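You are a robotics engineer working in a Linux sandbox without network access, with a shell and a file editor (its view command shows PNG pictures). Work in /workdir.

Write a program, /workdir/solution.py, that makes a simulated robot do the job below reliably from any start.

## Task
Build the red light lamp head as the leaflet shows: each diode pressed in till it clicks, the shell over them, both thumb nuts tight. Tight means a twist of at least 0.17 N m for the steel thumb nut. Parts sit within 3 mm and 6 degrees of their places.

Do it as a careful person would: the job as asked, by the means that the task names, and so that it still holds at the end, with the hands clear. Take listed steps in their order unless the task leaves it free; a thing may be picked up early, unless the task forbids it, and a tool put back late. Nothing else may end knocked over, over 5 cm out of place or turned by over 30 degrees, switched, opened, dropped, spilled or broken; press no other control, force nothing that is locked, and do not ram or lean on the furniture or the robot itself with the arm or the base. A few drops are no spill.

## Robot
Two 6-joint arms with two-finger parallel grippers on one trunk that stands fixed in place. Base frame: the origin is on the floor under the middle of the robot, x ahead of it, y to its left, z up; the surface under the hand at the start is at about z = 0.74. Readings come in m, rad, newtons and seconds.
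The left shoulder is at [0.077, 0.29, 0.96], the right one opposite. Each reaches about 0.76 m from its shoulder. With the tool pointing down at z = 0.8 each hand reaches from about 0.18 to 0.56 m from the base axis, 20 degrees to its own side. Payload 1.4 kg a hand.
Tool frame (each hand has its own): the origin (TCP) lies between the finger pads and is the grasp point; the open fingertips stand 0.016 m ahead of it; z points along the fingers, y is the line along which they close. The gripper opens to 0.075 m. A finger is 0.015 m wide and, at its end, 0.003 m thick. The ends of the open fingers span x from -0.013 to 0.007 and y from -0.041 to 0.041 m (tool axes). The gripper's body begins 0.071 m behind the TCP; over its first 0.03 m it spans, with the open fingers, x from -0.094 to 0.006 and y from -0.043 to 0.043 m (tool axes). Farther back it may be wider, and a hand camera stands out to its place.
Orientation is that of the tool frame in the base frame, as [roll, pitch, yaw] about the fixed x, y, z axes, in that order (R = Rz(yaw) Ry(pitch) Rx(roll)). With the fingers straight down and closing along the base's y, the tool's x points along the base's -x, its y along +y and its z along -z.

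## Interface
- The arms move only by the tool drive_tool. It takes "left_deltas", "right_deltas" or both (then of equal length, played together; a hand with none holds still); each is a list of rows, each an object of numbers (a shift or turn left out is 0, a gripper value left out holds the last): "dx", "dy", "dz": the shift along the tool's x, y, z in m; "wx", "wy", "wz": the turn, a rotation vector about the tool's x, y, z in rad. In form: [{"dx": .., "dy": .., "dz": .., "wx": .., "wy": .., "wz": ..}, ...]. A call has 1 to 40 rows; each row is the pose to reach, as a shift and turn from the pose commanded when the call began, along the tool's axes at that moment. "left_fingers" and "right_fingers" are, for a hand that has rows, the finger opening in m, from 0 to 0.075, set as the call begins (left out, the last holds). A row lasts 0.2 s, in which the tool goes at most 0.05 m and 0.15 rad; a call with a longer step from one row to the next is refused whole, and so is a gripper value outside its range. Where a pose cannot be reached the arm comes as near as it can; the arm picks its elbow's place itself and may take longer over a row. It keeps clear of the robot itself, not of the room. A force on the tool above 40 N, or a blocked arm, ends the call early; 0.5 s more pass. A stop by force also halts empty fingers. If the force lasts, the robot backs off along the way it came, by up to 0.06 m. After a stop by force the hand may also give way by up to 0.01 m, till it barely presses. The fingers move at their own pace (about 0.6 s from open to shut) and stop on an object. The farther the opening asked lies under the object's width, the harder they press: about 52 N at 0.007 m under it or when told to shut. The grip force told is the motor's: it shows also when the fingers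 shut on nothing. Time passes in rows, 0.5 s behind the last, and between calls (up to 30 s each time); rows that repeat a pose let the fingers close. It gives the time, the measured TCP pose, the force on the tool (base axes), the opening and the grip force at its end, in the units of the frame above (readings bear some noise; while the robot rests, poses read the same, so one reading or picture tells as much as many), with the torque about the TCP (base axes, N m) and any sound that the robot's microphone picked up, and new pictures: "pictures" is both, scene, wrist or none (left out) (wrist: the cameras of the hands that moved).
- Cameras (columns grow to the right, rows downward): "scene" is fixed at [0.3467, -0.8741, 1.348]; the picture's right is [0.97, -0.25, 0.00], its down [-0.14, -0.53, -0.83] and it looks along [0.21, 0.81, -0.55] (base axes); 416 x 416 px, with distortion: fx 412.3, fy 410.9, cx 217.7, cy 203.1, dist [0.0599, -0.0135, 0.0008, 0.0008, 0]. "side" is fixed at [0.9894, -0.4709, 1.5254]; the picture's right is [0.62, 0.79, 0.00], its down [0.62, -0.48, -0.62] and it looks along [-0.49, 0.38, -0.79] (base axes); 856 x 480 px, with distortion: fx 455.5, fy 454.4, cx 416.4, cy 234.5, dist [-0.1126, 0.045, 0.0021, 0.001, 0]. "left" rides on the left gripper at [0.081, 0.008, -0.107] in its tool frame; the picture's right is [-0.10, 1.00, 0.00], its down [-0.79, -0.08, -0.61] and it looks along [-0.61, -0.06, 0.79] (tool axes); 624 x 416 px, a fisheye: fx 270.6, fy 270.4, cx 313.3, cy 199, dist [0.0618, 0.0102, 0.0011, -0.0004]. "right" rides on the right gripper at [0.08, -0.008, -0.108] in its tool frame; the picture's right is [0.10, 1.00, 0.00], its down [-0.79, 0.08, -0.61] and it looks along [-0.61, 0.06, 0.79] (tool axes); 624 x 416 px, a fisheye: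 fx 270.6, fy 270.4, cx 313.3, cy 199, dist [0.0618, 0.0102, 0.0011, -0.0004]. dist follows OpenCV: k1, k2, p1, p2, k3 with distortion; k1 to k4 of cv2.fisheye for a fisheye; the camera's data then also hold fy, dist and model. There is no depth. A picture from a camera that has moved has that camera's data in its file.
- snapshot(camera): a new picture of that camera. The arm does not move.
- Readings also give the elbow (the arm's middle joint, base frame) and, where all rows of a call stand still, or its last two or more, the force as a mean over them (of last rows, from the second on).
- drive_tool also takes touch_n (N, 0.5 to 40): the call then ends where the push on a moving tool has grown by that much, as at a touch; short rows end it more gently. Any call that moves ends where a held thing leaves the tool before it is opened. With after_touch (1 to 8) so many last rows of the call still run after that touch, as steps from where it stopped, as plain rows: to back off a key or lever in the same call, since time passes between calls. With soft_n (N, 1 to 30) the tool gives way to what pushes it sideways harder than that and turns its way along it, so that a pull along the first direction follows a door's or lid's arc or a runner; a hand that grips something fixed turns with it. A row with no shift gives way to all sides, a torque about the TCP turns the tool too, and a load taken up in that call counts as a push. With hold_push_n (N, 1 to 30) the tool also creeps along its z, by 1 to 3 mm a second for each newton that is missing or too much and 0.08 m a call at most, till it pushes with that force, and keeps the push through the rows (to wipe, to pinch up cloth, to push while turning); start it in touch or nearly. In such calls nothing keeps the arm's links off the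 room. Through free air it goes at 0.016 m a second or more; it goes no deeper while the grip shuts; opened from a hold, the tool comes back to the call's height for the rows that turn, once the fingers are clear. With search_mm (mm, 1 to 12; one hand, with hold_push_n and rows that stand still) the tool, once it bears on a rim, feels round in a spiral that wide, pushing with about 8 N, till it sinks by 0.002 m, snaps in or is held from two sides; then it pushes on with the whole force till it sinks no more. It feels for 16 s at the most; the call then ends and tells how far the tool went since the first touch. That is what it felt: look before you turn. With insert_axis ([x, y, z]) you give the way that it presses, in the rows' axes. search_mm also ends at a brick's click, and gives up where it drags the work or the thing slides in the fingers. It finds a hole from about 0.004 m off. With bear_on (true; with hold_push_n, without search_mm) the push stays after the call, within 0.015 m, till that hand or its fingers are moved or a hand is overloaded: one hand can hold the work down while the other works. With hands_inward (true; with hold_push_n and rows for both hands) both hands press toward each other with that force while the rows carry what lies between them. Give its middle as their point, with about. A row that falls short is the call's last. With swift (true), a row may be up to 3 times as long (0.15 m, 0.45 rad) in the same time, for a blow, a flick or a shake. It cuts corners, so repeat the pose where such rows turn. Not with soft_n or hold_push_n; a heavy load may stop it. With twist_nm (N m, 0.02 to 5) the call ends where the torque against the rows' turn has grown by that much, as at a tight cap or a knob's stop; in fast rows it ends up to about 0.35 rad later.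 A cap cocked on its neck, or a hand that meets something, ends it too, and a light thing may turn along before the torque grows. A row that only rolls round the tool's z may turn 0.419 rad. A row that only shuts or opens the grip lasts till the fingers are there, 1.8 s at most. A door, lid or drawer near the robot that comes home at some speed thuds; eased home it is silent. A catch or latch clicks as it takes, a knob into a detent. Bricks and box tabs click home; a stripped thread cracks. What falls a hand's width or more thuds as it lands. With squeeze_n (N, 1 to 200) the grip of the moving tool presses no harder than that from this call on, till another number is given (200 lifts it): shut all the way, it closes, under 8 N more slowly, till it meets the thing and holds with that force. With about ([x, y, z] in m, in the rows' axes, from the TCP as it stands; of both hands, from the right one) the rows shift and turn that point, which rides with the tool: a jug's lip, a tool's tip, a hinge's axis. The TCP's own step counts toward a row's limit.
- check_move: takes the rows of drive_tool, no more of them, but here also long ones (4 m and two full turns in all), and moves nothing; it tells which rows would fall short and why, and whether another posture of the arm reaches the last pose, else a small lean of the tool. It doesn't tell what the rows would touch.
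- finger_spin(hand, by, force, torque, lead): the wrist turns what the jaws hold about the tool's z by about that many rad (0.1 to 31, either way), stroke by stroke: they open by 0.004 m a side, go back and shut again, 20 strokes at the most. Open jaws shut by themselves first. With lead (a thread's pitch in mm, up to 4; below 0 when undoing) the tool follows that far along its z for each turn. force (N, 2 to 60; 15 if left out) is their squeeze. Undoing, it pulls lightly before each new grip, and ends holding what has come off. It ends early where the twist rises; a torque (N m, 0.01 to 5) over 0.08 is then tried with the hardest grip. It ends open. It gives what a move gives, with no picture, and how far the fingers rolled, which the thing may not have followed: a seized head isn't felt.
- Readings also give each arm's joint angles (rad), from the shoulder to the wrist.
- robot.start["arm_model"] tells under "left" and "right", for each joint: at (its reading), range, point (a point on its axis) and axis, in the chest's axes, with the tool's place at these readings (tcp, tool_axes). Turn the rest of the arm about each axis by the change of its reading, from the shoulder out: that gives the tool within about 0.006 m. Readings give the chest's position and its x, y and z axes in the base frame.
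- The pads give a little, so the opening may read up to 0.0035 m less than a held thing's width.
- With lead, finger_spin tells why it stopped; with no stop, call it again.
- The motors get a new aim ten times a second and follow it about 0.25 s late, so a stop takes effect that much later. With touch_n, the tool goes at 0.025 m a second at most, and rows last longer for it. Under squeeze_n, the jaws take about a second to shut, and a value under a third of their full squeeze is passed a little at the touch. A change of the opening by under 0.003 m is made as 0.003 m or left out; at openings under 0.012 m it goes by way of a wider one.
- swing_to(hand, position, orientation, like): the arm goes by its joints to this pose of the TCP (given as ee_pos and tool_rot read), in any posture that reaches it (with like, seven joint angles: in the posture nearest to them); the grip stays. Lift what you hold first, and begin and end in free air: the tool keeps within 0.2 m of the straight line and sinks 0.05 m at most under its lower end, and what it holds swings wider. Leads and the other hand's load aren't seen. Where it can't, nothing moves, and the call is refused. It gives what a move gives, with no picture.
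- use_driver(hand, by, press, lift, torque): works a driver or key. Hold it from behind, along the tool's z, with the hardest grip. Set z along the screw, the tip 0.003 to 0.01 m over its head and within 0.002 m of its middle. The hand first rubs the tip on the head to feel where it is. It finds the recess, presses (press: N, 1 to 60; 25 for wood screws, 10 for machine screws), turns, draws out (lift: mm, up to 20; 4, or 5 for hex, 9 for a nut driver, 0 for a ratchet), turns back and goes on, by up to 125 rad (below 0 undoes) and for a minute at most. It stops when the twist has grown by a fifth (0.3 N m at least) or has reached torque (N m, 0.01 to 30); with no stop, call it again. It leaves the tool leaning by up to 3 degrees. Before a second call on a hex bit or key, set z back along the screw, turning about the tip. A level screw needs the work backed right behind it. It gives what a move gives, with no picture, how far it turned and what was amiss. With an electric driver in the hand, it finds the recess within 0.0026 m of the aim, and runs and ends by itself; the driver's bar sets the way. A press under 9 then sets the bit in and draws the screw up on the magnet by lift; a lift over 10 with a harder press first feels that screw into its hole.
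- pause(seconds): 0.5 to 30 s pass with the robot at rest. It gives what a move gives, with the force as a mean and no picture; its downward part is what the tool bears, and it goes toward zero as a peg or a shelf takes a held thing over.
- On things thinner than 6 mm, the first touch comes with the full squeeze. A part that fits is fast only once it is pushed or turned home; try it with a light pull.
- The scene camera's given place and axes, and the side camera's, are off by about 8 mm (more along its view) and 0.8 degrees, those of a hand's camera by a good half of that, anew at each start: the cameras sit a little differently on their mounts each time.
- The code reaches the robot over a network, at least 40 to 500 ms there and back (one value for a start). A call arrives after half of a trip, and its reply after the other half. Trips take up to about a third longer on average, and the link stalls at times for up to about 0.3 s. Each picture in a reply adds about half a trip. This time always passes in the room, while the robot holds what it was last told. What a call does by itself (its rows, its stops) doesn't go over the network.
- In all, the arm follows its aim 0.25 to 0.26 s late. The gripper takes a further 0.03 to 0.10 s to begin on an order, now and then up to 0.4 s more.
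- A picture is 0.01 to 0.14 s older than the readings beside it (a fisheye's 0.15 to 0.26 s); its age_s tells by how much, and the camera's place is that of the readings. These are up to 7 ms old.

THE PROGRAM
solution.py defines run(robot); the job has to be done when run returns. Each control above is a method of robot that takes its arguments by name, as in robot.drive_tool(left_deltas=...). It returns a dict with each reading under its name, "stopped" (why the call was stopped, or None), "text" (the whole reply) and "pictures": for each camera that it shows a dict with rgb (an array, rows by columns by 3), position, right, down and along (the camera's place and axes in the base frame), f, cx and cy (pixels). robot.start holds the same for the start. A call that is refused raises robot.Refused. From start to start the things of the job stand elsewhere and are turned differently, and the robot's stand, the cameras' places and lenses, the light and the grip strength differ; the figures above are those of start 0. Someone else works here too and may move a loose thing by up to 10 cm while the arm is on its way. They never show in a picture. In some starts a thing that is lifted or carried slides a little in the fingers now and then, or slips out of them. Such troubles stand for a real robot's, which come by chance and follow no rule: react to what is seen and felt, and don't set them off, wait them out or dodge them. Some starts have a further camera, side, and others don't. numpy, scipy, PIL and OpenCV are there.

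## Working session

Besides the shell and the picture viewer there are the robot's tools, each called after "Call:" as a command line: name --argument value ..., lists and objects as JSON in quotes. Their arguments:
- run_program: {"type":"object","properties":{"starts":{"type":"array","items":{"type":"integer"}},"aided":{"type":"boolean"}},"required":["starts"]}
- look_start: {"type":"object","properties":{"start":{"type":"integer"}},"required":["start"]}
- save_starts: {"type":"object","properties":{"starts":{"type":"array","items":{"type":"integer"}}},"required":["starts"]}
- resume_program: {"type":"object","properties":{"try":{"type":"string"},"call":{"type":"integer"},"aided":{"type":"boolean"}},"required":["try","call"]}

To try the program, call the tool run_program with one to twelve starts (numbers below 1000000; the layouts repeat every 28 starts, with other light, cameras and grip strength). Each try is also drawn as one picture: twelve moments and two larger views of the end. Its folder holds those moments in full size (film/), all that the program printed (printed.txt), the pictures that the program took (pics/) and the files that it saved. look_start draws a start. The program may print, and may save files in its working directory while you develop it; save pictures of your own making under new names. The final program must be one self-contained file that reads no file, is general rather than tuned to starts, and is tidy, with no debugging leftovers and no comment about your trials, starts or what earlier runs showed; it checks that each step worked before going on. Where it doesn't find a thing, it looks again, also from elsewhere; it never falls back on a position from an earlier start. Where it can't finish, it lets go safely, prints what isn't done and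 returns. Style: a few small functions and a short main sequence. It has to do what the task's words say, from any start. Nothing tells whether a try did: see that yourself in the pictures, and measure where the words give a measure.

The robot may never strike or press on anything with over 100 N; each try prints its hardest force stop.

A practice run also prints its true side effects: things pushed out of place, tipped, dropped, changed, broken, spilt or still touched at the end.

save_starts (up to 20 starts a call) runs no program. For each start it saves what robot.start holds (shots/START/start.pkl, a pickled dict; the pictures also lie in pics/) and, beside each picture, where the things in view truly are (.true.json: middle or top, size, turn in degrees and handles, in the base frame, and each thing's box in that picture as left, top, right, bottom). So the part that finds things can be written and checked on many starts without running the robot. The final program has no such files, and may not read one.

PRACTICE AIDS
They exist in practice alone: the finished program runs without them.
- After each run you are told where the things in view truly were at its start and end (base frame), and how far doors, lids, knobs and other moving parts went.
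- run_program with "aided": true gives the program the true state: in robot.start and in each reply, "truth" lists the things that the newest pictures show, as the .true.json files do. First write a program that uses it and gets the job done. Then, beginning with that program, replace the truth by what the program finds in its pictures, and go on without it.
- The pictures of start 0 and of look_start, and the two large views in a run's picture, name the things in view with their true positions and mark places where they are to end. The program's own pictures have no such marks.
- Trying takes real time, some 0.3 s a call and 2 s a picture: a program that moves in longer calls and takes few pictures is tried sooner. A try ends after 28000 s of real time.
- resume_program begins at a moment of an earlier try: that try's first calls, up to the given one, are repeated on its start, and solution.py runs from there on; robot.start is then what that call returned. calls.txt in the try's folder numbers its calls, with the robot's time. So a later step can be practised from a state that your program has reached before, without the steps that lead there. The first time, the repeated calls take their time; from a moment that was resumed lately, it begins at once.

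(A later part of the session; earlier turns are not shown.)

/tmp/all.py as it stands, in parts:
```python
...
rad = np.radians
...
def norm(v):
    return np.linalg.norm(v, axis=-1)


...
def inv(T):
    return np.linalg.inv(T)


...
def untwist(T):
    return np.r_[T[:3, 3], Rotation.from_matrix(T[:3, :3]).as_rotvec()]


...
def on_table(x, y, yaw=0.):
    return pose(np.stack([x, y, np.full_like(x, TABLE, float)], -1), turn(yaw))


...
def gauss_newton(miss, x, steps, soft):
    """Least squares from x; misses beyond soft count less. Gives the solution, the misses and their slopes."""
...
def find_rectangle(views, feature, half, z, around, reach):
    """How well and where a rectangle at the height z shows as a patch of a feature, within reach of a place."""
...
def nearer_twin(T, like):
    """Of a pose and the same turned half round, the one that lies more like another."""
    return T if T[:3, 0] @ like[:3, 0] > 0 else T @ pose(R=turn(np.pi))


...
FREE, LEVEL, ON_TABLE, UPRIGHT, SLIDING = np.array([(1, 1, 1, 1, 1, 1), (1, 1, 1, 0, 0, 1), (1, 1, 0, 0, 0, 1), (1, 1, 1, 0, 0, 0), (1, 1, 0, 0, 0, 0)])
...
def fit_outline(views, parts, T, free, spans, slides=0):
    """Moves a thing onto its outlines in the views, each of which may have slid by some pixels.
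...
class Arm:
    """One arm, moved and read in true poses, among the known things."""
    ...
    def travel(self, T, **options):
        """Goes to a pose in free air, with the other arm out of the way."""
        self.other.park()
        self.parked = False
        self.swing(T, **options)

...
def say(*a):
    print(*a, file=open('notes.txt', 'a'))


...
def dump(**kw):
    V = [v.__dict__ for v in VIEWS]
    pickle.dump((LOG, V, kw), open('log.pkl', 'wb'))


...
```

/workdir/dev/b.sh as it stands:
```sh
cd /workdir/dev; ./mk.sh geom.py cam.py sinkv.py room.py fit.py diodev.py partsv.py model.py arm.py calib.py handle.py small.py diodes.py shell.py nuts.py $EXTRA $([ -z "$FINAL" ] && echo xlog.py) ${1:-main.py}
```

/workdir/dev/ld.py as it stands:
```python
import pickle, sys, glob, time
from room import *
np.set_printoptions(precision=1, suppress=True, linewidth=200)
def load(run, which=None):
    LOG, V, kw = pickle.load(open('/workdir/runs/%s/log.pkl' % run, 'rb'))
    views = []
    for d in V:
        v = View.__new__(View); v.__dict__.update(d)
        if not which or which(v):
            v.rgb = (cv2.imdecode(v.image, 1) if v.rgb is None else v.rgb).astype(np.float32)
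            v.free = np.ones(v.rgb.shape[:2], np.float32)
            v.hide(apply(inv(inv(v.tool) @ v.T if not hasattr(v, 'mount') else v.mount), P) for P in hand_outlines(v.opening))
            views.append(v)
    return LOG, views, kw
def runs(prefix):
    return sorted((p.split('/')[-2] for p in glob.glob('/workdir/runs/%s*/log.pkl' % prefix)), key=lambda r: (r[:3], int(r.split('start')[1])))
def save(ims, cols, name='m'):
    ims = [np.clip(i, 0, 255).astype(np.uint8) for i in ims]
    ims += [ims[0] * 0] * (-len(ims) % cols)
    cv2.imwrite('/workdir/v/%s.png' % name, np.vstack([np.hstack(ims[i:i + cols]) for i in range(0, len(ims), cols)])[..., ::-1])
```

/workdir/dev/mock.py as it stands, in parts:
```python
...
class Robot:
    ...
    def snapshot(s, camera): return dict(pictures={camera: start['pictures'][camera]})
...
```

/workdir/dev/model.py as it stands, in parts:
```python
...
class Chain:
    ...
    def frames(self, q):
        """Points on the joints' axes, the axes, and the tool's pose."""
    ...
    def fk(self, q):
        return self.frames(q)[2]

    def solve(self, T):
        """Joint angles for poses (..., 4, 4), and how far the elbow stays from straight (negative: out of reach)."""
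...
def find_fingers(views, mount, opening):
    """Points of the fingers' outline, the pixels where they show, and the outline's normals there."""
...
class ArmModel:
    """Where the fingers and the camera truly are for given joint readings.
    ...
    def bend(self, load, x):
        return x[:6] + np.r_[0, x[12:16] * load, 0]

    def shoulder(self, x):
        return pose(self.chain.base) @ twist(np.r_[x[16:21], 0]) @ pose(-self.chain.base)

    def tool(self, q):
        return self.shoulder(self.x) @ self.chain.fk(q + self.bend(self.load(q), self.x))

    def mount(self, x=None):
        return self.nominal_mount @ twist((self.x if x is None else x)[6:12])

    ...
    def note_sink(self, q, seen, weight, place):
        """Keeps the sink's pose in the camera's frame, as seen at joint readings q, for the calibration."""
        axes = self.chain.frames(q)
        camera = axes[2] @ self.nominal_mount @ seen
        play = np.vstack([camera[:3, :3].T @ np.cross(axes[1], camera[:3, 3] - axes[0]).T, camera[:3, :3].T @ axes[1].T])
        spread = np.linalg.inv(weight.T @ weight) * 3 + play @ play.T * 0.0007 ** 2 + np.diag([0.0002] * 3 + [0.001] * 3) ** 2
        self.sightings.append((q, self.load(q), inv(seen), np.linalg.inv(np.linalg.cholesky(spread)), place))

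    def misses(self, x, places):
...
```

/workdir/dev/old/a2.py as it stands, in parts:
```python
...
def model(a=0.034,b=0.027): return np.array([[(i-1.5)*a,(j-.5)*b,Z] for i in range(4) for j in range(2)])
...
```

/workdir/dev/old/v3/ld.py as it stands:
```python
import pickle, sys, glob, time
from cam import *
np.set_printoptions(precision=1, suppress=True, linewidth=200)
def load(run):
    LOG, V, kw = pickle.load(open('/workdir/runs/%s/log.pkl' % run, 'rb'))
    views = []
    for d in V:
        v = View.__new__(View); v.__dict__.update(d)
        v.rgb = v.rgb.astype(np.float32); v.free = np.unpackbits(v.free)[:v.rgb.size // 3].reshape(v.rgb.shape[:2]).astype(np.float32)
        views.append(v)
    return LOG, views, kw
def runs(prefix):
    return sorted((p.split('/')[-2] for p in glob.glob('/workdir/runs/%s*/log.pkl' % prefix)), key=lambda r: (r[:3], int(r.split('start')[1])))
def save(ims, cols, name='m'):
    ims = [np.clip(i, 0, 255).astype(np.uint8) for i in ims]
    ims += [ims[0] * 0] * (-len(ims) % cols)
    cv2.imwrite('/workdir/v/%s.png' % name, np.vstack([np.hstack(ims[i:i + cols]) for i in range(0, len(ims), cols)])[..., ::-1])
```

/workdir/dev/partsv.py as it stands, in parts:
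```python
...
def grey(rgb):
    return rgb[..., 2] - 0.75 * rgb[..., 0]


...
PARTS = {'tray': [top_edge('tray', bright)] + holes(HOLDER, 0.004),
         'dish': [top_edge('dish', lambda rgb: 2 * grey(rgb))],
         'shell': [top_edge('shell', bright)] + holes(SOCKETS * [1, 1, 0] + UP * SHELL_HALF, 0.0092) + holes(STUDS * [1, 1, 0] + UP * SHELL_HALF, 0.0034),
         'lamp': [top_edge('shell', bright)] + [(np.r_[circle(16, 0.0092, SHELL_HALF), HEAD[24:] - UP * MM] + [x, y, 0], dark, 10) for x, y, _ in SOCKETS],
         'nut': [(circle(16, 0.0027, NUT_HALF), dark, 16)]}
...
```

```bash
cd /workdir/dev && cat > a16.py <<'E'
import pickle,builtins
builtins.say=lambda *a:None
from ld import *
from partsv import *
from model import *
out={}
for st in (5,2):
    LOG,V,kw=load('030_start%d'%st); S=on_table(*kw['S'][:2,3])
    start = pickle.load(open('/workdir/shots/%d/start.pkl'%st,'rb')); m=ArmModel(start,'left')
    m.fingers=find_fingers(V[:12],m.nominal_mount,V[0].opening)
    patch = lambda rgb: np.clip(grey(rgb) / (rgb[..., 0] + 20) * 8 + 0.2, 0, 1)
    W=np.diag(1/np.r_[0.0007,0.0007,0.001,0.005,0.005,0.003])
    import model
    for rnd in range(3):
      m.sightings=[]; ms=[]
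      for v in V:
        v.T=m.tool(v.q)@m.mount()
        T=nearer_twin(find_rectangle([v],patch,np.array([.11,.065]),0.01,S[:2,3],(0.06,0.06))[1],S)
        mm,T,_=fit_outline([v],PARTS['tray'],T,ON_TABLE,(10,8,6))
        for _ in range(2): mm,T,_=fit_outline([v],PARTS['tray'],T,FREE,(6,4,3,2,2))
        ms.append(mm)
        if mm>0.55: m.note_sink(v.q,inv(v.T)@T,W,0)
      m.x=gauss_newton(lambda x:m.misses(x,[S]),m.x,4,5)[0]
      print(st,len(m.sightings),m.misses(m.x,[S]).std())
    print(np.abs([np.delete(v.joints,2)-v.q for v in V]).max(0)*57, np.ptp([v.chest for v in V],axis=0))
    out[st]=(m,S); del V
pickle.dump(out,open('/tmp/m6.pkl','wb'))
E
python3 a16.py; cat > a17.py <<'E'
import pickle
from ld import *
from model import *
np.set_printoptions(precision=2)
for st,(m,S) in pickle.load(open('/tmp/m6.pkl','rb')).items():
    print(st,(m.x-m.GUESS)/m.SPREAD)
    for q,load_,unseen,W,k in sorted(m.sightings,key=lambda s:s[0][2]):
        r=untwist(inv(S)@m.tool(q)@m.mount()@inv(unseen))*[1e3,1e3,1e3,57,57,57]
        print(np.degrees(q).round(0),r.round(1))
E
python3 a17.py
```

```text
5 42 1.9701508949931514
5 50 1.852012521441974
5 50 1.8521263770667868
[0.2 0.2 0.4 0.3 0.1 0.1] [0. 0. 0.]
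2 34 0.48177686331939795
2 50 0.4654636884766761
2 50 0.4655304151649357
[0.2 0.1 0.2 0.2 0.1 0.2] [0. 0. 0.]
5 [ 0.22  0.51 -0.16  2.63  0.15 -0.77 -0.34 -0.31 -1.8  -1.49  0.18 -0.2   0.65 -0.21 -0.58  0.65  1.62  0.18 -0.41  0.14 -1.88]
[ 43.  70.  28.  65. 116.  79.] [21.6  8.5  3.4 -0.2 -0.7  1.2]
[ 51.  60.  37.  68. 102. -97.] [10.4  5.2  0.9  0.1 -0.4  0.6]
[31. 55. 39. 79. 97. 60.] [16.1  7.5  2.1  0.1 -0.7  1.1]
[ 29.  62.  42.  55.  83. -40.] [15.1  6.7  0.8 -0.1 -0.4  1.1]
[ 21.  57.  45.  73.  60. -77.] [14.2  7.1  1.  -0.1 -0.2  0.9]
[  58.   61.   46.   75.  124. -100.] [-0.2 -0.8  0.3  0.1 -0.  -0.4]
[ 42.  53.  46.  61. 104.  55.] [ 3.8  1.2 -0.1 -0.  -0.1  0.2]
[15. 54. 51. 81. 67. 77.] [8.4 4.6 1.  0.2 0.2 0.7]
[  9.  59.  52.  51.  59. 111.] [11.3  3.3  1.6  0.3 -0.1  0.6]
[ 41.  51.  56.  78. 115.  97.] [-1.5  0.2 -0.4 -0.1  0.2 -0. ]
[ 51.  52.  57.  71. 126.  97.] [-2.  -0.4 -0.  -0.1  0.2 -0.1]
[ 22.  54.  57.  56.  64. -41.] [ 6.8  2.6 -0.  -0.3 -0.1  0.5]
[23. 52. 58. 62. 88. 20.] [ 4.6  1.9  0.3 -0.1  0.   0.3]
[ 44.  53.  59.  70.  97. -90.] [-0.7  0.1 -0.3  0.4  0.  -0.2]
[35. 48. 60. 54. 85. 35.] [-2.2 -2.9 -1.   0.1  0.1 -0.3]
[ 53.  50.  61.  64. 115. -67.] [-0.3 -0.3  0.1  0.  -0.2 -0.1]
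[ 55.  54.  61.  44. 136.  49.] [-0.8 -0.7 -0.5 -0.1  0.1 -0.2]
[ 47.  48.  65.  59.  91. -25.] [-1.   0.3  0.1  0.3 -0.  -0.1]
[ 40.  46.  66.  61. 115.  45.] [ 0.6  1.  -0.4  0.1 -0.2  0.1]
[ 31.  46.  66.  69.  77. -93.] [-2.8 -1.2 -0.7  0.1  0.3 -0.5]
[  54.   53.   66.   47.  108. -112.] [-0.4 -0.7 -0.6 -0.2  0.  -0.2]
[31. 41. 72. 51. 91. 81.] [-1.3 -1.6 -0.6 -0.3  0.2 -0.1]
[ 32.  41.  73.  50. 101.  10.] [-0.9  0.2 -0.5  0.1  0.2 -0.1]
[ 18.  46.  77.  47.  50. -96.] [-1.  -1.7 -0.6 -0.3  0.2 -0.4]
[ 38.  38.  77.  51.  83. -51.] [-1.5 -1.  -0.8  0.   0.  -0.3]
[ 17.  39.  78.  55.  67. 110.] [-2.1 -3.5 -1.   0.3  0.2 -0.3]
[  53.   40.   78.   63.  121. -112.] [-0.2  0.4 -0.2  0.2 -0.  -0.3]
[ 48.  46.  78.  41. 138.  60.] [ 0.4 -1.  -0.1 -0.2 -0.2 -0.1]
[ 42.  35.  79.  40. 109.  54.] [-1.  -1.4 -0.6 -0.  -0.1 -0.3]
[ 23.  42.  80.  24.  79. -26.] [-1.3 -2.1 -0.8 -0.3  0.1  0.1]
[ 28.  41.  81.  49.  59. -55.] [-1.  -0.6 -0.9 -0.2  0.1 -0.1]
[  33.   37.   81.   58.   85. -107.] [ 0.1 -0.9  0.3 -0.2  0.1 -0.2]
[ 48.  32.  89.  52. 133.  81.] [ 0.7  0.1 -0.5 -0.1 -0.   0. ]
[ 41.  32.  90.  29. 108.   2.] [-0.7  0.8  0.5  0.3  0.1  0. ]
[30. 35. 90. 21. 91. 18.] [-1.  -1.1 -0.6  0.2  0.2 -0. ]
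[ 42.  29.  93.  52. 110. 105.] [-0.6 -1.4  0.1 -0.2 -0.2 -0.2]
[ 21.  32.  95.  23.  65. -19.] [-1.3 -1.9 -0.6 -0.3  0.2 -0.1]
[28. 23. 96. 45. 86. 96.] [-0.5 -1.4  0.2 -0.   0.  -0. ]
[ 53.  34.  97.  13. 112.  16.] [ 0.4  1.  -0.1  0.3 -0.1  0.2]
[ 64.  35. 100.  36. 129. -83.] [-0.  -1.6  1.6 -0.3 -0.2 -0.3]
[ 52.  28. 100.  28. 135.  45.] [ 0.6  0.4  0.5  0.1 -0.1  0.1]
[ 33.  24. 104.  18.  75.  -1.] [-1.7 -0.1  0.4  0.1  0.2 -0.1]
[ 41.  32. 104.  12. 125.  58.] [ 0.8 -0.4 -0.5 -0.1 -0.  -0.1]
[ 35.  19. 105.  45. 106.  83.] [ 0.1 -0.5 -0.3  0.  -0.2 -0. ]
[ 28.  27. 107.  22.  59. -50.] [-1.6 -1.4 -0.3 -0.2  0.2 -0.2]
[  49.   31.  111.   20.  114. -108.] [ 0.2 -1.   1.1 -0.  -0.2 -0.3]
[ 28.  25. 116.  -5.  87.   2.] [-0.9 -0.1 -0.  -0.2  0.4 -0.1]
[ 43.  21. 116.   5.  95.  -4.] [-1.9 -0.1  0.5  0.1  0.3 -0.2]
[ 44.  17. 120.   9. 120.  44.] [ 0.2 -0.3  1.   0.1 -0.1  0. ]
[ 20.  17. 129.  19.  66. 113.] [-0.6 -1.5  0.1  0.2  0.2 -0.1]
2 [ 0.4   0.05 -0.46 -1.4   1.32 -0.05 -0.6  -0.4  -0.38  0.32 -0.67  0.37 -0.48 -0.14  0.41  0.68 -1.   -0.48  0.45  0.74 -0.41]
[ 35.  61.  38.  74. 100.  18.] [-0.4  0.5  0.4 -0.3  0.2  0.2]
[14. 52. 40. 82. 82. 44.] [ 0.2 -1.6  0.3 -0.1 -0.1 -0.1]
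[ 28.  55.  42.  79. 105. -36.] [-0.   1.1 -1.  -0.1 -0.1  0. ]
[ 30.  55.  48.  80. 116.  82.] [-0.3 -1.4 -0.8  0.1  0.1 -0.3]
[  4.  54.  51.  69.  84. -18.] [ 0.2  0.4 -0.7 -0.2 -0.2  0.1]
[ 19.  51.  53.  62. 105. 104.] [ 0.3  0.   0.5  0.2 -0.1  0. ]
[ 1. 48. 54. 67. 67. 77.] [-0.5 -1.6 -0.1  0.5 -0.3 -0.2]
[  38.   54.   55.   81.  109. -104.] [-1.5 -0.2 -0.5 -0.   0.3 -0.3]
[ 23.  45.  55.  72. 107.  22.] [ 0.2  0.6 -0.1 -0.2 -0.2  0.1]
[ -1.  54.  55.  82.  48. -97.] [-1.  -0.8  0.1 -0.4  0.1 -0.2]
[  11.   45.   58.   72.   65. -105.] [ 1.8  0.1  1.1 -0.2 -0.1 -0. ]
[13. 46. 63. 60. 76. 15.] [-0.1  0.2 -0.2  0.1 -0.1  0.1]
[ 40.  49.  65.  73. 131.  93.] [-1.3 -0.5  0.5  0.   0.3 -0. ]
[  29.   44.   65.   61.   92. -113.] [ 0.5  1.8 -0.5 -0.4  0.1  0.1]
[-7. 49. 69. 68. 61. 46.] [-0.9 -0.2 -0.1  0.3  0.1 -0.1]
[-11.  51.  71.  58.  54. 102.] [ 0.7  1.  -0.4  0.3  0.   0.2]
[  -1.   47.   73.   61.   54. -109.] [ 0.1  0.6 -0.4 -0.3  0.1 -0.2]
[ 11.  41.  74.  48.  80. -44.] [-0.3 -0.8 -0.2 -0.4 -0.1 -0.1]
[ 20.  37.  74.  71. 107.  48.] [-0.3  0.7 -0.5 -0.1 -0.1  0.1]
[  3.  36.  75.  54.  80. 110.] [-0.3 -1.3 -0.1  0.4 -0.1 -0.1]
[ 30.  37.  78.  57. 113.  32.] [ 0.3  0.3 -0.2 -0.  -0.2 -0.1]
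[ 32.  38.  81.  53. 117. 103.] [ 0.1 -0.8  0.1  0.3  0.  -0. ]
[ 16.  29.  82.  50. 104.   4.] [ 0.3  1.3 -0.3  0.1 -0.1  0.2]
[  3.  41.  84.  38.  47. -80.] [ 0.4  0.6 -0.3 -0.1 -0.1  0.1]
[  31.   30.   87.   44.   96. -112.] [ 0.3  0.7 -0.  -0.1  0.1 -0.1]
[27. 29. 87. 55. 81. -5.] [-0.7  0.5  0.1  0.1 -0.1  0.2]
[  49.   44.   88.   50.  134. -100.] [0.3 0.3 0.  0.  0.1 0.1]
[ 18.  29.  88.  59.  83. -91.] [-0.1  0.4  0.  -0.2  0.2 -0.1]
[ 40.  34.  90.  54. 110. -54.] [ 0.4  1.  -0.3 -0.2 -0.1  0.1]
[ 34.  22.  98.  42. 119.  30.] [ 0.4  1.1 -0.4 -0.1 -0.   0.1]
[ 9. 30. 98. 43. 93. 55.] [-0.5 -1.1 -0.7  0.1 -0.2 -0.1]
[ 41.  30. 100.  28. 133.  72.] [-0.5 -0.3  0.5 -0.1  0.2  0.2]
[  8.  25. 101.  34.  74.  -6.] [-0.9 -0.8  0.8  0.1  0.1 -0.2]
[ 21.  22. 105.  35. 111.  51.] [ 0.7 -0.1 -0.4 -0.2 -0.3  0.2]
[  41.   28.  106.   33.  114. -103.] [ 0.7 -0.5  0.1 -0.5  0.1 -0. ]
[  2.  17. 107.  51.  77.  79.] [ 0.5 -1.1 -0.2  0.4 -0.1 -0. ]
[ 20.  19. 113.  31.  78. -54.] [-0.3  0.4  0.3 -0.   0.1 -0.1]
[  2.  25. 115.  11.  49. -46.] [ 0.3 -1.2  0.5 -0.3 -0.2 -0.2]
[ 34.  20. 115.  14. 109.   5.] [ 0.  -0.2 -0.3  0.2  0.1  0. ]
[  33.   12.  119.   33.  104. -111.] [ 0.9  0.8  1.3  0.1  0.1 -0.2]
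[ 31.  11. 120.  31. 122.  79.] [-0.1  0.   0.6 -0.2 -0.   0.1]
[ 18.   8. 123.  43.  88. 111.] [ 0.  -0.4  0.2  0.  -0.   0.1]
[  8.  15. 123.   8.  80.  -8.] [-0.5  0.7  0.7  0.2  0.1 -0.1]
[ 19.   7. 123.  18.  72. -14.] [-0.8  0.1  1.1  0.2  0.2  0.1]
[ 21.   8. 124.  24. 107.  64.] [ 0.5  0.5  0.2 -0.1 -0.2  0.2]
[ 52.  24. 125.  17. 136. -92.] [ 0.  -0.3  0.4 -0.5  0.1  0.2]
[ 23.  17. 126.  -6. 100.  -1.] [ 1.4 -1.7  0.2  0.3 -0.  -0.1]
[ 36.   5. 133.   4. 103.   9.] [-0.2  0.2 -0.5  0.1  0.   0.1]
[ 26.   8. 136.  -5. 118.  33.] [ 1.3  1.  -0.5  0.  -0.   0.1]
[ 24.  -2. 145. -12.  89.  -5.] [-1.1  0.1 -0.3  0.3  0.3 -0. ]
```

```bash
cd /workdir/dev && cat > x3.py <<'E'
def run(robot):
    things = []
    left, right = Arm(robot, 'left', things), Arm(robot, 'right', things)
    left.other, right.other = right, left
    A, E = rad([24.6, 22.5, 96.1, 49.5, 89.2, -3.3]), rad([19.3, 75., 30.3, 66.2, 80.9, 113.1])
    for q in (A, E):
        left.travel(left.model.tool(q))
        for c in ('right', 'scene', 'side'):
            r = robot.snapshot(camera=c)
        say(robot.pause(seconds=2)['text'])
E
./b.sh x3.py
```

```text
built 1703
```

Call:
run_program --starts '[5]'

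```text
start 5: the program ran to its end; ended at 18 s after 11 calls; force stops 0; side effects: none; picture: runs/031_start5/film.png
truly, at the start (base frame, m): lamp heat sink middle [0.471, -0.247, 0.767], turned -12.0 degrees; lamp shell middle [0.498, -0.381, 0.751], turned 0.0 degrees; red diode middle [0.439, 0.091, 0.748], turned -89.0 degrees; black diode middle [0.351, -0.1, 0.748], turned 45.0 degrees; black diode middle [0.512, 0.091, 0.748], turned 115.0 degrees; red diode middle [0.449, -0.054, 0.752], turned 93.0 degrees; red diode middle [0.338, 0.001, 0.748], turned -103.0 degrees; black diode middle [0.495, 0.055, 0.756], turned 23.0 degrees; black diode middle [0.564, -0.023, 0.759], turned -90.0 degrees; red diode middle [0.564, 0.023, 0.759], turned -90.0 degrees; steel thumb nut middle [0.498, -0.441, 0.751], turned 64.0 degrees; steel thumb nut middle [0.572, -0.452, 0.751], turned 119.0 degrees; diode tray middle [0.495, 0.0, 0.746], turned -90.0 degrees; shell tray middle [0.498, -0.409, 0.746], turned -90.0 degrees
truly, at the end (base frame, m): lamp heat sink middle [0.471, -0.247, 0.767], turned -12.0 degrees; lamp shell middle [0.498, -0.381, 0.751], turned 0.0 degrees; red diode middle [0.439, 0.091, 0.748], turned -89.0 degrees; black diode middle [0.351, -0.1, 0.748], turned 45.0 degrees; black diode middle [0.512, 0.091, 0.748], turned 115.0 degrees; red diode middle [0.449, -0.054, 0.752], turned 93.0 degrees; red diode middle [0.338, 0.001, 0.748], turned -103.0 degrees; black diode middle [0.495, 0.055, 0.756], turned 23.0 degrees; black diode middle [0.564, -0.023, 0.759], turned -90.0 degrees; red diode middle [0.564, 0.023, 0.759], turned -90.0 degrees; steel thumb nut middle [0.498, -0.441, 0.751], turned 64.0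 degrees; steel thumb nut middle [0.572, -0.452, 0.751], turned 119.0 degrees; diode tray middle [0.495, 0.0, 0.746], turned -90.0 degrees; leaflet middle [0.774, -0.117, 0.873], turned -82.0 degrees; shell tray middle [0.498, -0.409, 0.746], turned -90.0 degrees
```

```bash
cd /workdir && cat runs/031_start5/notes.txt | cut -c1-200 | tail -22; python3 - <<'E'
import cv2,numpy as np,glob
f=sorted(glob.glob('runs/031_start5/pics/*.png')); print(f)
f=f[-6:]
rows=[]
for k in range(3):
    a,b=cv2.imread(f[k]),cv2.imread(f[k+3])
    d=np.clip(cv2.absdiff(a,b).astype(int)*4,0,255).astype(np.uint8)
    r=np.hstack([b,d]); rows.append(cv2.resize(r,(1400,int(r.shape[0]*1400/r.shape[1]))))
cv2.imwrite('v/m.png',np.vstack(rows))
E
```

```text
chest axes: [[1.0, 0.0, 0.0], [0.0, 1.0, 0.0], [0.0, 0.0, 1.0]]
clock: 17.6
left_ee_pos: [0.5842, 0.047, 0.7953]
left_tool_rot: [-3.065, -0.202, -1.527]
left_ft_force: [-2.3, 1.2, 0.1]
left_mean force: [-1.51, 0.45, 0.17]
left_moment: [-0.05, 0.01, -0.03]
left_opening: 0.075
left_grip_force: 0.1
left_joint angles: [0.335, 1.311, 0.0, 0.522, 1.161, 1.412, 1.969]
left_elbow: [0.32, 0.2092, 1.028]
right_ee_pos: [0.2196, -0.4298, 0.9534]
right_tool_rot: [-3.138, 0.004, 3.14]
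right_ft_force: [0.9, 0.7, 0.1]
right_mean force: [0.37, -0.31, 0.19]
right_moment: [-0.01, 0.02, 0.0]
right_opening: 0.075
right_grip_force: 0.1
right_joint angles: [-0.565, -0.115, 0.0, 2.039, 1.213, 1.573, -0.564]
right_elbow: [0.0512, -0.2939, 1.2219]
chest position: [0.0, 0.0002, 0.9601]
chest axes: [[1.0, 0.0, 0.0], [0.0, 1.0, 0.0], [0.0, 0.0, 1.0]]
['runs/031_start5/pics/000_left.png', 'runs/031_start5/pics/000_right.png', 'runs/031_start5/pics/000_scene.png', 'runs/031_start5/pics/000_side.png', 'runs/031_start5/pics/003_right.png', 'runs/031_start5/pics/004_scene.png', 'runs/031_start5/pics/005_side.png', 'runs/031_start5/pics/009_right.png', 'runs/031_start5/pics/010_scene.png', 'runs/031_start5/pics/011_side.png']
```

View /workdir/v/m.png

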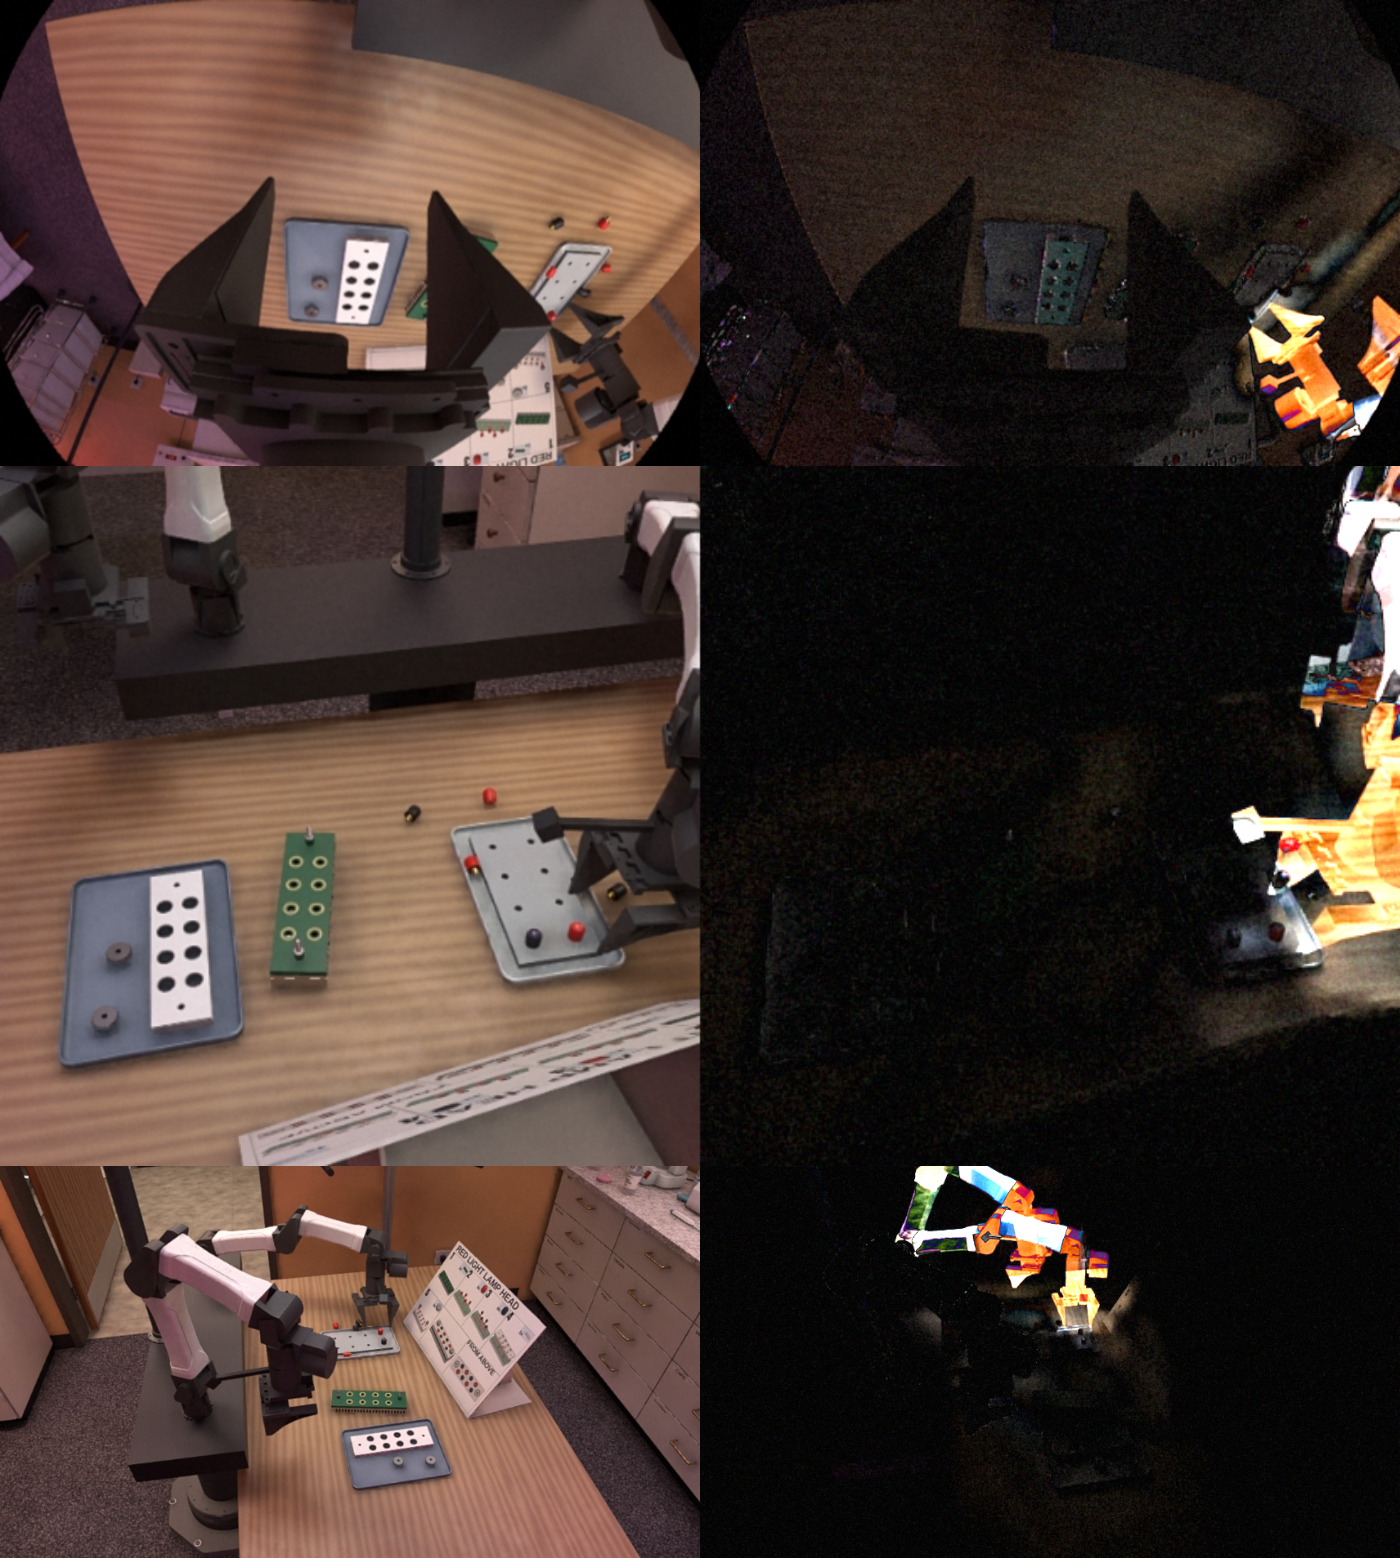

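```bash
cd /workdir/dev && cat > a17.py <<'E'
import pickle
from ld import *
from model import *
np.set_printoptions(precision=2)
m,S=pickle.load(open('/tmp/m6.pkl','rb'))[5]
res=lambda s: untwist(inv(S)@m.tool(s[0])@m.mount()@inv(s[2]))
alls=m.sightings
for _ in range(3):
    m.sightings=[s for s in alls if norm(res(s)[:3])<0.0045 and s[0][1]<rad(53)]
    m.x=gauss_newton(lambda x:m.misses(x,[S]),m.x,3,3)[0]
print((m.x-m.GUESS)/m.SPREAD, m.misses(m.x,[S]).std(), np.degrees(m.x[:6]), m.x[16:19]*1e3, np.degrees(m.x[19:]))
for s in sorted(alls,key=lambda s:-res(s)[0])[:20]:
    q=s[0]; true=S@s[2]@inv(m.mount()); read=m.chain.fk(q); mod=m.tool(q)
    P=m.chain.frames(q)[0]
    qt=m.chain.solve(inv(m.shoulder(m.x))@true)[0]-m.bend(m.load(q),m.x)-q
    print(np.degrees(q).round(0),'tcp',read[:3,3],'hub',P[4][:2],'true-read',((true-read)[:3,3]*1e3).round(1),'true-model',((true-mod)[:3,3]*1e3).round(1),(untwist(true@inv(mod))[3:]*57).round(1), np.degrees(qt).round(1))
E
python3 a17.py
```

```text
[ 0.02  0.31 -0.14  2.51  0.12 -0.85 -0.26 -0.33 -1.81 -1.57 -0.16 -0.17 -0.55 -0.19 -0.19  0.7   1.51 -0.14 -0.23  1.33 -1.22] 0.5005056920687287 [ 0.04  0.53 -0.24  4.32  0.2  -1.45] [18.15 -0.55 -1.13] [ 0.46 -0.84]
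[ 43.  70.  28.  65. 116.  79.] tcp [ 0.51 -0.07  0.84] hub [ 0.46 -0.07] true-read [-19.4   6.2 -15.5] true-model [-23.1  -9.6  -4.3] [ 0.3  0.8 -1.3] [ 2.3 -4.6  9.8 -3.9 -0.1  1.1]
[31. 55. 39. 79. 97. 60.] tcp [0.47 0.03 0.91] hub [0.48 0.04] true-read [-13.    4.3  -7. ] true-model [-14.3  -7.3  -2.1] [ 0.   0.9 -1.3] [ 1.5 -2.3  4.7 -1.7 -0.4  0.3]
[ 29.  62.  42.  55.  83. -40.] tcp [0.55 0.03 0.85] hub [0.52 0.04] true-read [-12.5   2.7 -10.9] true-model [-14.7  -9.1  -1.9] [ 0.1  0.6 -1.2] [ 1.6 -2.6  5.3 -2.2 -0.1  0.4]
[ 21.  57.  45.  73.  60. -77.] tcp [0.51 0.07 0.87] hub [0.53 0.12] true-read [-11.7  -0.6  -6.1] true-model [-13.5  -8.7  -1.4] [ 0.1  0.4 -1. ] [ 1.5 -2.7  5.3 -2.5 -0.1  0.6]
[  9.  59.  52.  51.  59. 111.] tcp [0.6  0.09 0.88] hub [0.57 0.22] true-read [ -8.6  -2.8 -13.7] true-model [-10.7  -6.   -3.1] [-0.5  0.5 -0.8] [ 0.7 -1.9  4.5 -2.2 -0.6 -0. ]
[ 51.  60.  37.  68. 102. -97.] tcp [ 0.47 -0.09  0.91] hub [ 0.39 -0.1 ] true-read [ -3.6   8.6 -12.2] true-model [-11.3  -5.1  -1. ] [-0.   0.3 -0.8] [ 1.2 -1.7  3.2 -1.3 -0.2  0.5]
[15. 54. 51. 81. 67. 77.] tcp [0.47 0.08 0.9 ] hub [0.52 0.18] true-read [-6.8  0.8 -3. ] true-model [-8.5 -4.7 -1.8] [-0.3  0.2 -0.9] [ 0.8 -1.6  3.6 -1.8 -0.3 -0.2]
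[ 22.  54.  57.  56.  64. -41.] tcp [0.51 0.07 0.85] hub [0.52 0.11] true-read [-5.2  4.9 -6.1] true-model [-6.8 -4.6 -0.2] [ 0.3  0.4 -0.6] [ 0.8 -0.7  1.3 -0.3  0.1  0.2]
[23. 52. 58. 62. 88. 20.] tcp [0.49 0.1  0.85] hub [0.51 0.11] true-read [-4.1  6.7 -3.4] true-model [-4.6 -3.3 -0.7] [ 0.1  0.2 -0.4] [ 0.6 -0.5  1.1 -0.4 -0.   0.1]
[ 42.  53.  46.  61. 104.  55.] tcp [ 0.47 -0.06  0.9 ] hub [ 0.44 -0.04] true-read [ -1.4  13.3 -11.2] true-model [-4.9 -1.8 -0.4] [ 0.1  0.1 -0.3] [ 0.5 -0.6  1.2 -0.3  0.1  0.2]
[ 40.  46.  66.  61. 115.  45.] tcp [0.43 0.04 0.86] hub [ 0.42 -0.  ] true-read [ 3.  13.4 -2.9] true-model [-0.6 -1.1  0.2] [-0.   0.2 -0.2] [ 0.1  0.2 -0.3  0.3 -0.1 -0.1]
[ 41.  32. 104.  12. 125.  58.] tcp [0.46 0.04 0.84] hub [0.37 0.03] true-read [  3.3  13.8 -11.8] true-model [-1.1 -0.6  0.4] [ 0.  0. -0.] [ 0.2 -0.1  0.   0.2  0.1  0.1]
[ 53.  34.  97.  13. 112.  16.] tcp [ 0.4  -0.07  0.86] hub [ 0.33 -0.05] true-read [  6.8  17.  -14. ] true-model [-1.2 -0.5  0.3] [-0.2  0.  -0.3] [ 0.1 -0.2  0.4 -0.3 -0.2 -0.1]
[  33.   37.   81.   58.   85. -107.] tcp [0.46 0.08 0.87] hub [0.42 0.07] true-read [ 1.7 10.8 -5.6] true-model [-1.2 -0.2 -0.3] [ 0.1 -0.   0.1] [ 0.2 -0.1  0.3 -0.2  0.1  0.3]
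[ 48.  32.  89.  52. 133.  81.] tcp [0.4  0.04 0.89] hub [ 0.33 -0.  ] true-read [ 4.7 14.5 -4.4] true-model [-0.8 -0.6  0.7] [ 0.2 -0.1 -0.1] [ 0.2 -0.  -0.1  0.2  0.2  0.1]
[ 48.  46.  78.  41. 138.  60.] tcp [0.46 0.01 0.85] hub [ 0.37 -0.04] true-read [ 5.6 15.3 -6.8] true-model [-0.6 -0.1  0.1] [0.3 0.1 0. ] [ 0.1  0.2 -0.3  0.5  0.1  0.1]
[ 35.  19. 105.  45. 106.  83.] tcp [0.38 0.08 0.88] hub [0.35 0.1 ] true-read [ 1.5 13.1 -5.6] true-model [0.1 0.1 0.7] [-0.   0.3 -0.1] [-0.1  0.1 -0.4  0.4 -0.2 -0.2]
[28. 23. 96. 45. 86. 96.] tcp [0.42 0.05 0.91] hub [0.4  0.12] true-read [ 0.7 10.8 -9.7] true-model [-0.1  0.6 -0.2] [-0.   0.2 -0.1] [-0.1  0.1 -0.1  0.1 -0.1 -0.2]
[ 52.  28. 100.  28. 135.  45.] tcp [0.4  0.02 0.88] hub [ 0.31 -0.02] true-read [ 6.8 15.3 -8.5] true-model [-0.6 -0.4 -0.4] [-0.  -0.  -0.2] [ 0.1 -0.1  0.2 -0.3 -0.  -0.1]
[ 18.  46.  77.  47.  50. -96.] tcp [0.51 0.08 0.84] hub [0.5  0.16] true-read [ 1.2  6.9 -6.6] true-model [-0.7 -0.2  0.5] [0.1 0.1 0.2] [ 0.1 -0.2  0.2 -0.1  0.1  0.4]
```

```bash
cd /workdir/dev && sed -i '/^for s in sorted/,$d' a17.py && cat >> a17.py <<'E'
def wrist(T):
    c=m.chain; R=T[:3,:3]; hub=T[:3,3]-R@c.TOOL-c.base; q=c.solve(T)[0]; pitch=q[1]+q[2]+q[3]-np.pi
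    return np.hypot(np.hypot(*hub[:2])-c.REACH_OUT+c.WRIST*np.sin(pitch), hub[2]+c.WRIST*np.cos(pitch))*1e3
rows=[]
for s in alls:
    q=s[0]; true=S@s[2]@inv(m.mount()); read=m.chain.fk(q); mod=m.tool(q)
    rows.append((wrist(mod),wrist(true),wrist(read),*((true-mod)[:3,3]*1e3),*np.degrees(q), *np.degrees(m.chain.solve(true)[0][1:3])))
np.set_printoptions(precision=1)
print(np.array(sorted(rows)[::-1][:24]))
E
python3 a17.py
```

```text
[ 0.02  0.31 -0.14  2.51  0.12 -0.85 -0.26 -0.33 -1.81 -1.57 -0.16 -0.17 -0.55 -0.19 -0.19  0.7   1.51 -0.14 -0.23  1.33 -1.22] 0.5005056920687287 [ 0.04  0.53 -0.24  4.32  0.2  -1.45] [18.15 -0.55 -1.13] [ 0.46 -0.84]
[[ 524.5  516.5  512.1  -23.1   -9.6   -4.3   42.7   70.3   28.2   64.6  116.2   78.8   78.6   13.8]
 [ 517.5  512.2  503.6  -14.3   -7.3   -2.1   31.5   54.7   39.2   79.    96.8   60.3   61.4   28.1]
 [ 516.1  509.6  500.8  -14.7   -9.1   -1.9   29.4   61.6   41.8   55.2   82.5  -40.5   67.3   32.2]
 [ 515.7  512.2  505.3  -11.3   -5.1   -1.    51.    59.6   37.4   68.4  102.3  -97.1   65.4   28.1]
 [ 513.3  506.1  497.   -13.5   -8.7   -1.4   21.3   57.3   45.1   73.1   59.5  -77.5   62.5   36.5]
 [ 507.5  505.8  495.4   -4.9   -1.8   -0.4   41.9   53.1   46.4   60.6  103.6   55.4   59.    36.9]
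 [ 505.3  499.9  488.9   -8.5   -4.7   -1.8   14.7   53.8   51.2   81.4   67.1   76.9   59.    42.7]
 [ 504.4  497.3  487.1  -10.7   -6.    -3.1    9.3   58.9   52.5   50.5   59.2  110.7   63.6   44.9]
 [ 503.8  503.2  495.6   -0.3    0.6   -0.2   58.    60.7   46.3   74.5  124.  -100.2   65.3   39.6]
 [ 495.9  493.7  479.6   -6.8   -4.6   -0.2   22.4   53.7   57.2   55.9   64.1  -41.1   59.2   47.8]
 [ 493.5  491.5  477.8   -4.6   -3.3   -0.7   22.8   51.8   58.3   61.6   88.1   20.    57.1   49.4]
 [ 493.5  494.2  481.2    0.4   -0.8    0.    41.3   51.5   56.2   78.4  115.3   96.8   57.    47.3]
 [ 489.7  490.5  480.2    1.    -0.2   -0.4   51.4   52.2   56.9   71.5  125.8   97.3   56.9   50.1]
 [ 489.   487.8  476.6   -0.1    0.2   -0.2   43.7   52.9   59.    69.5   97.2  -90.3   57.4   52. ]
 [ 488.   487.8  474.1    0.9    2.2    0.5   34.7   48.    60.4   54.2   84.8   35.4   53.2   52. ]
 [ 482.   482.   472.6   -0.     0.     0.    52.9   49.5   61.3   63.6  114.8  -66.7   53.5   55.7]
 [ 480.2  481.   472.5    0.1   -0.2   -0.    55.    53.7   61.3   44.2  135.9   48.9   57.5   56.4]
 [ 478.2  477.6  463.5    0.7    0.4    0.1   30.8   46.2   66.    69.3   77.5  -92.9   51.    58.4]
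 [ 477.2  476.5  465.7    0.1    0.2   -0.3   47.3   47.6   64.9   59.3   91.2  -25.3   51.7   59.1]
 [ 475.9  476.6  463.8   -0.6   -1.1    0.2   40.4   46.5   65.9   61.4  115.2   45.5   51.    59. ]
 [ 473.2  473.4  463.5   -0.3    0.1    0.    54.1   53.    66.    46.6  107.9 -112.4   56.8   60.8]
 [ 465.2  466.3  451.1    0.1   -0.     0.3   31.2   41.2   72.    51.1   90.7   80.5   46.    64.6]
 [ 461.9  461.6  448.2   -0.2   -0.9   -0.1   31.8   40.5   73.3   50.   101.5   10.2   44.8   67. ]
 [ 457.8  457.2  440.8   -0.7   -0.2    0.5   17.7   45.9   76.5   47.1   50.3  -95.5   50.3   69.1]]
```

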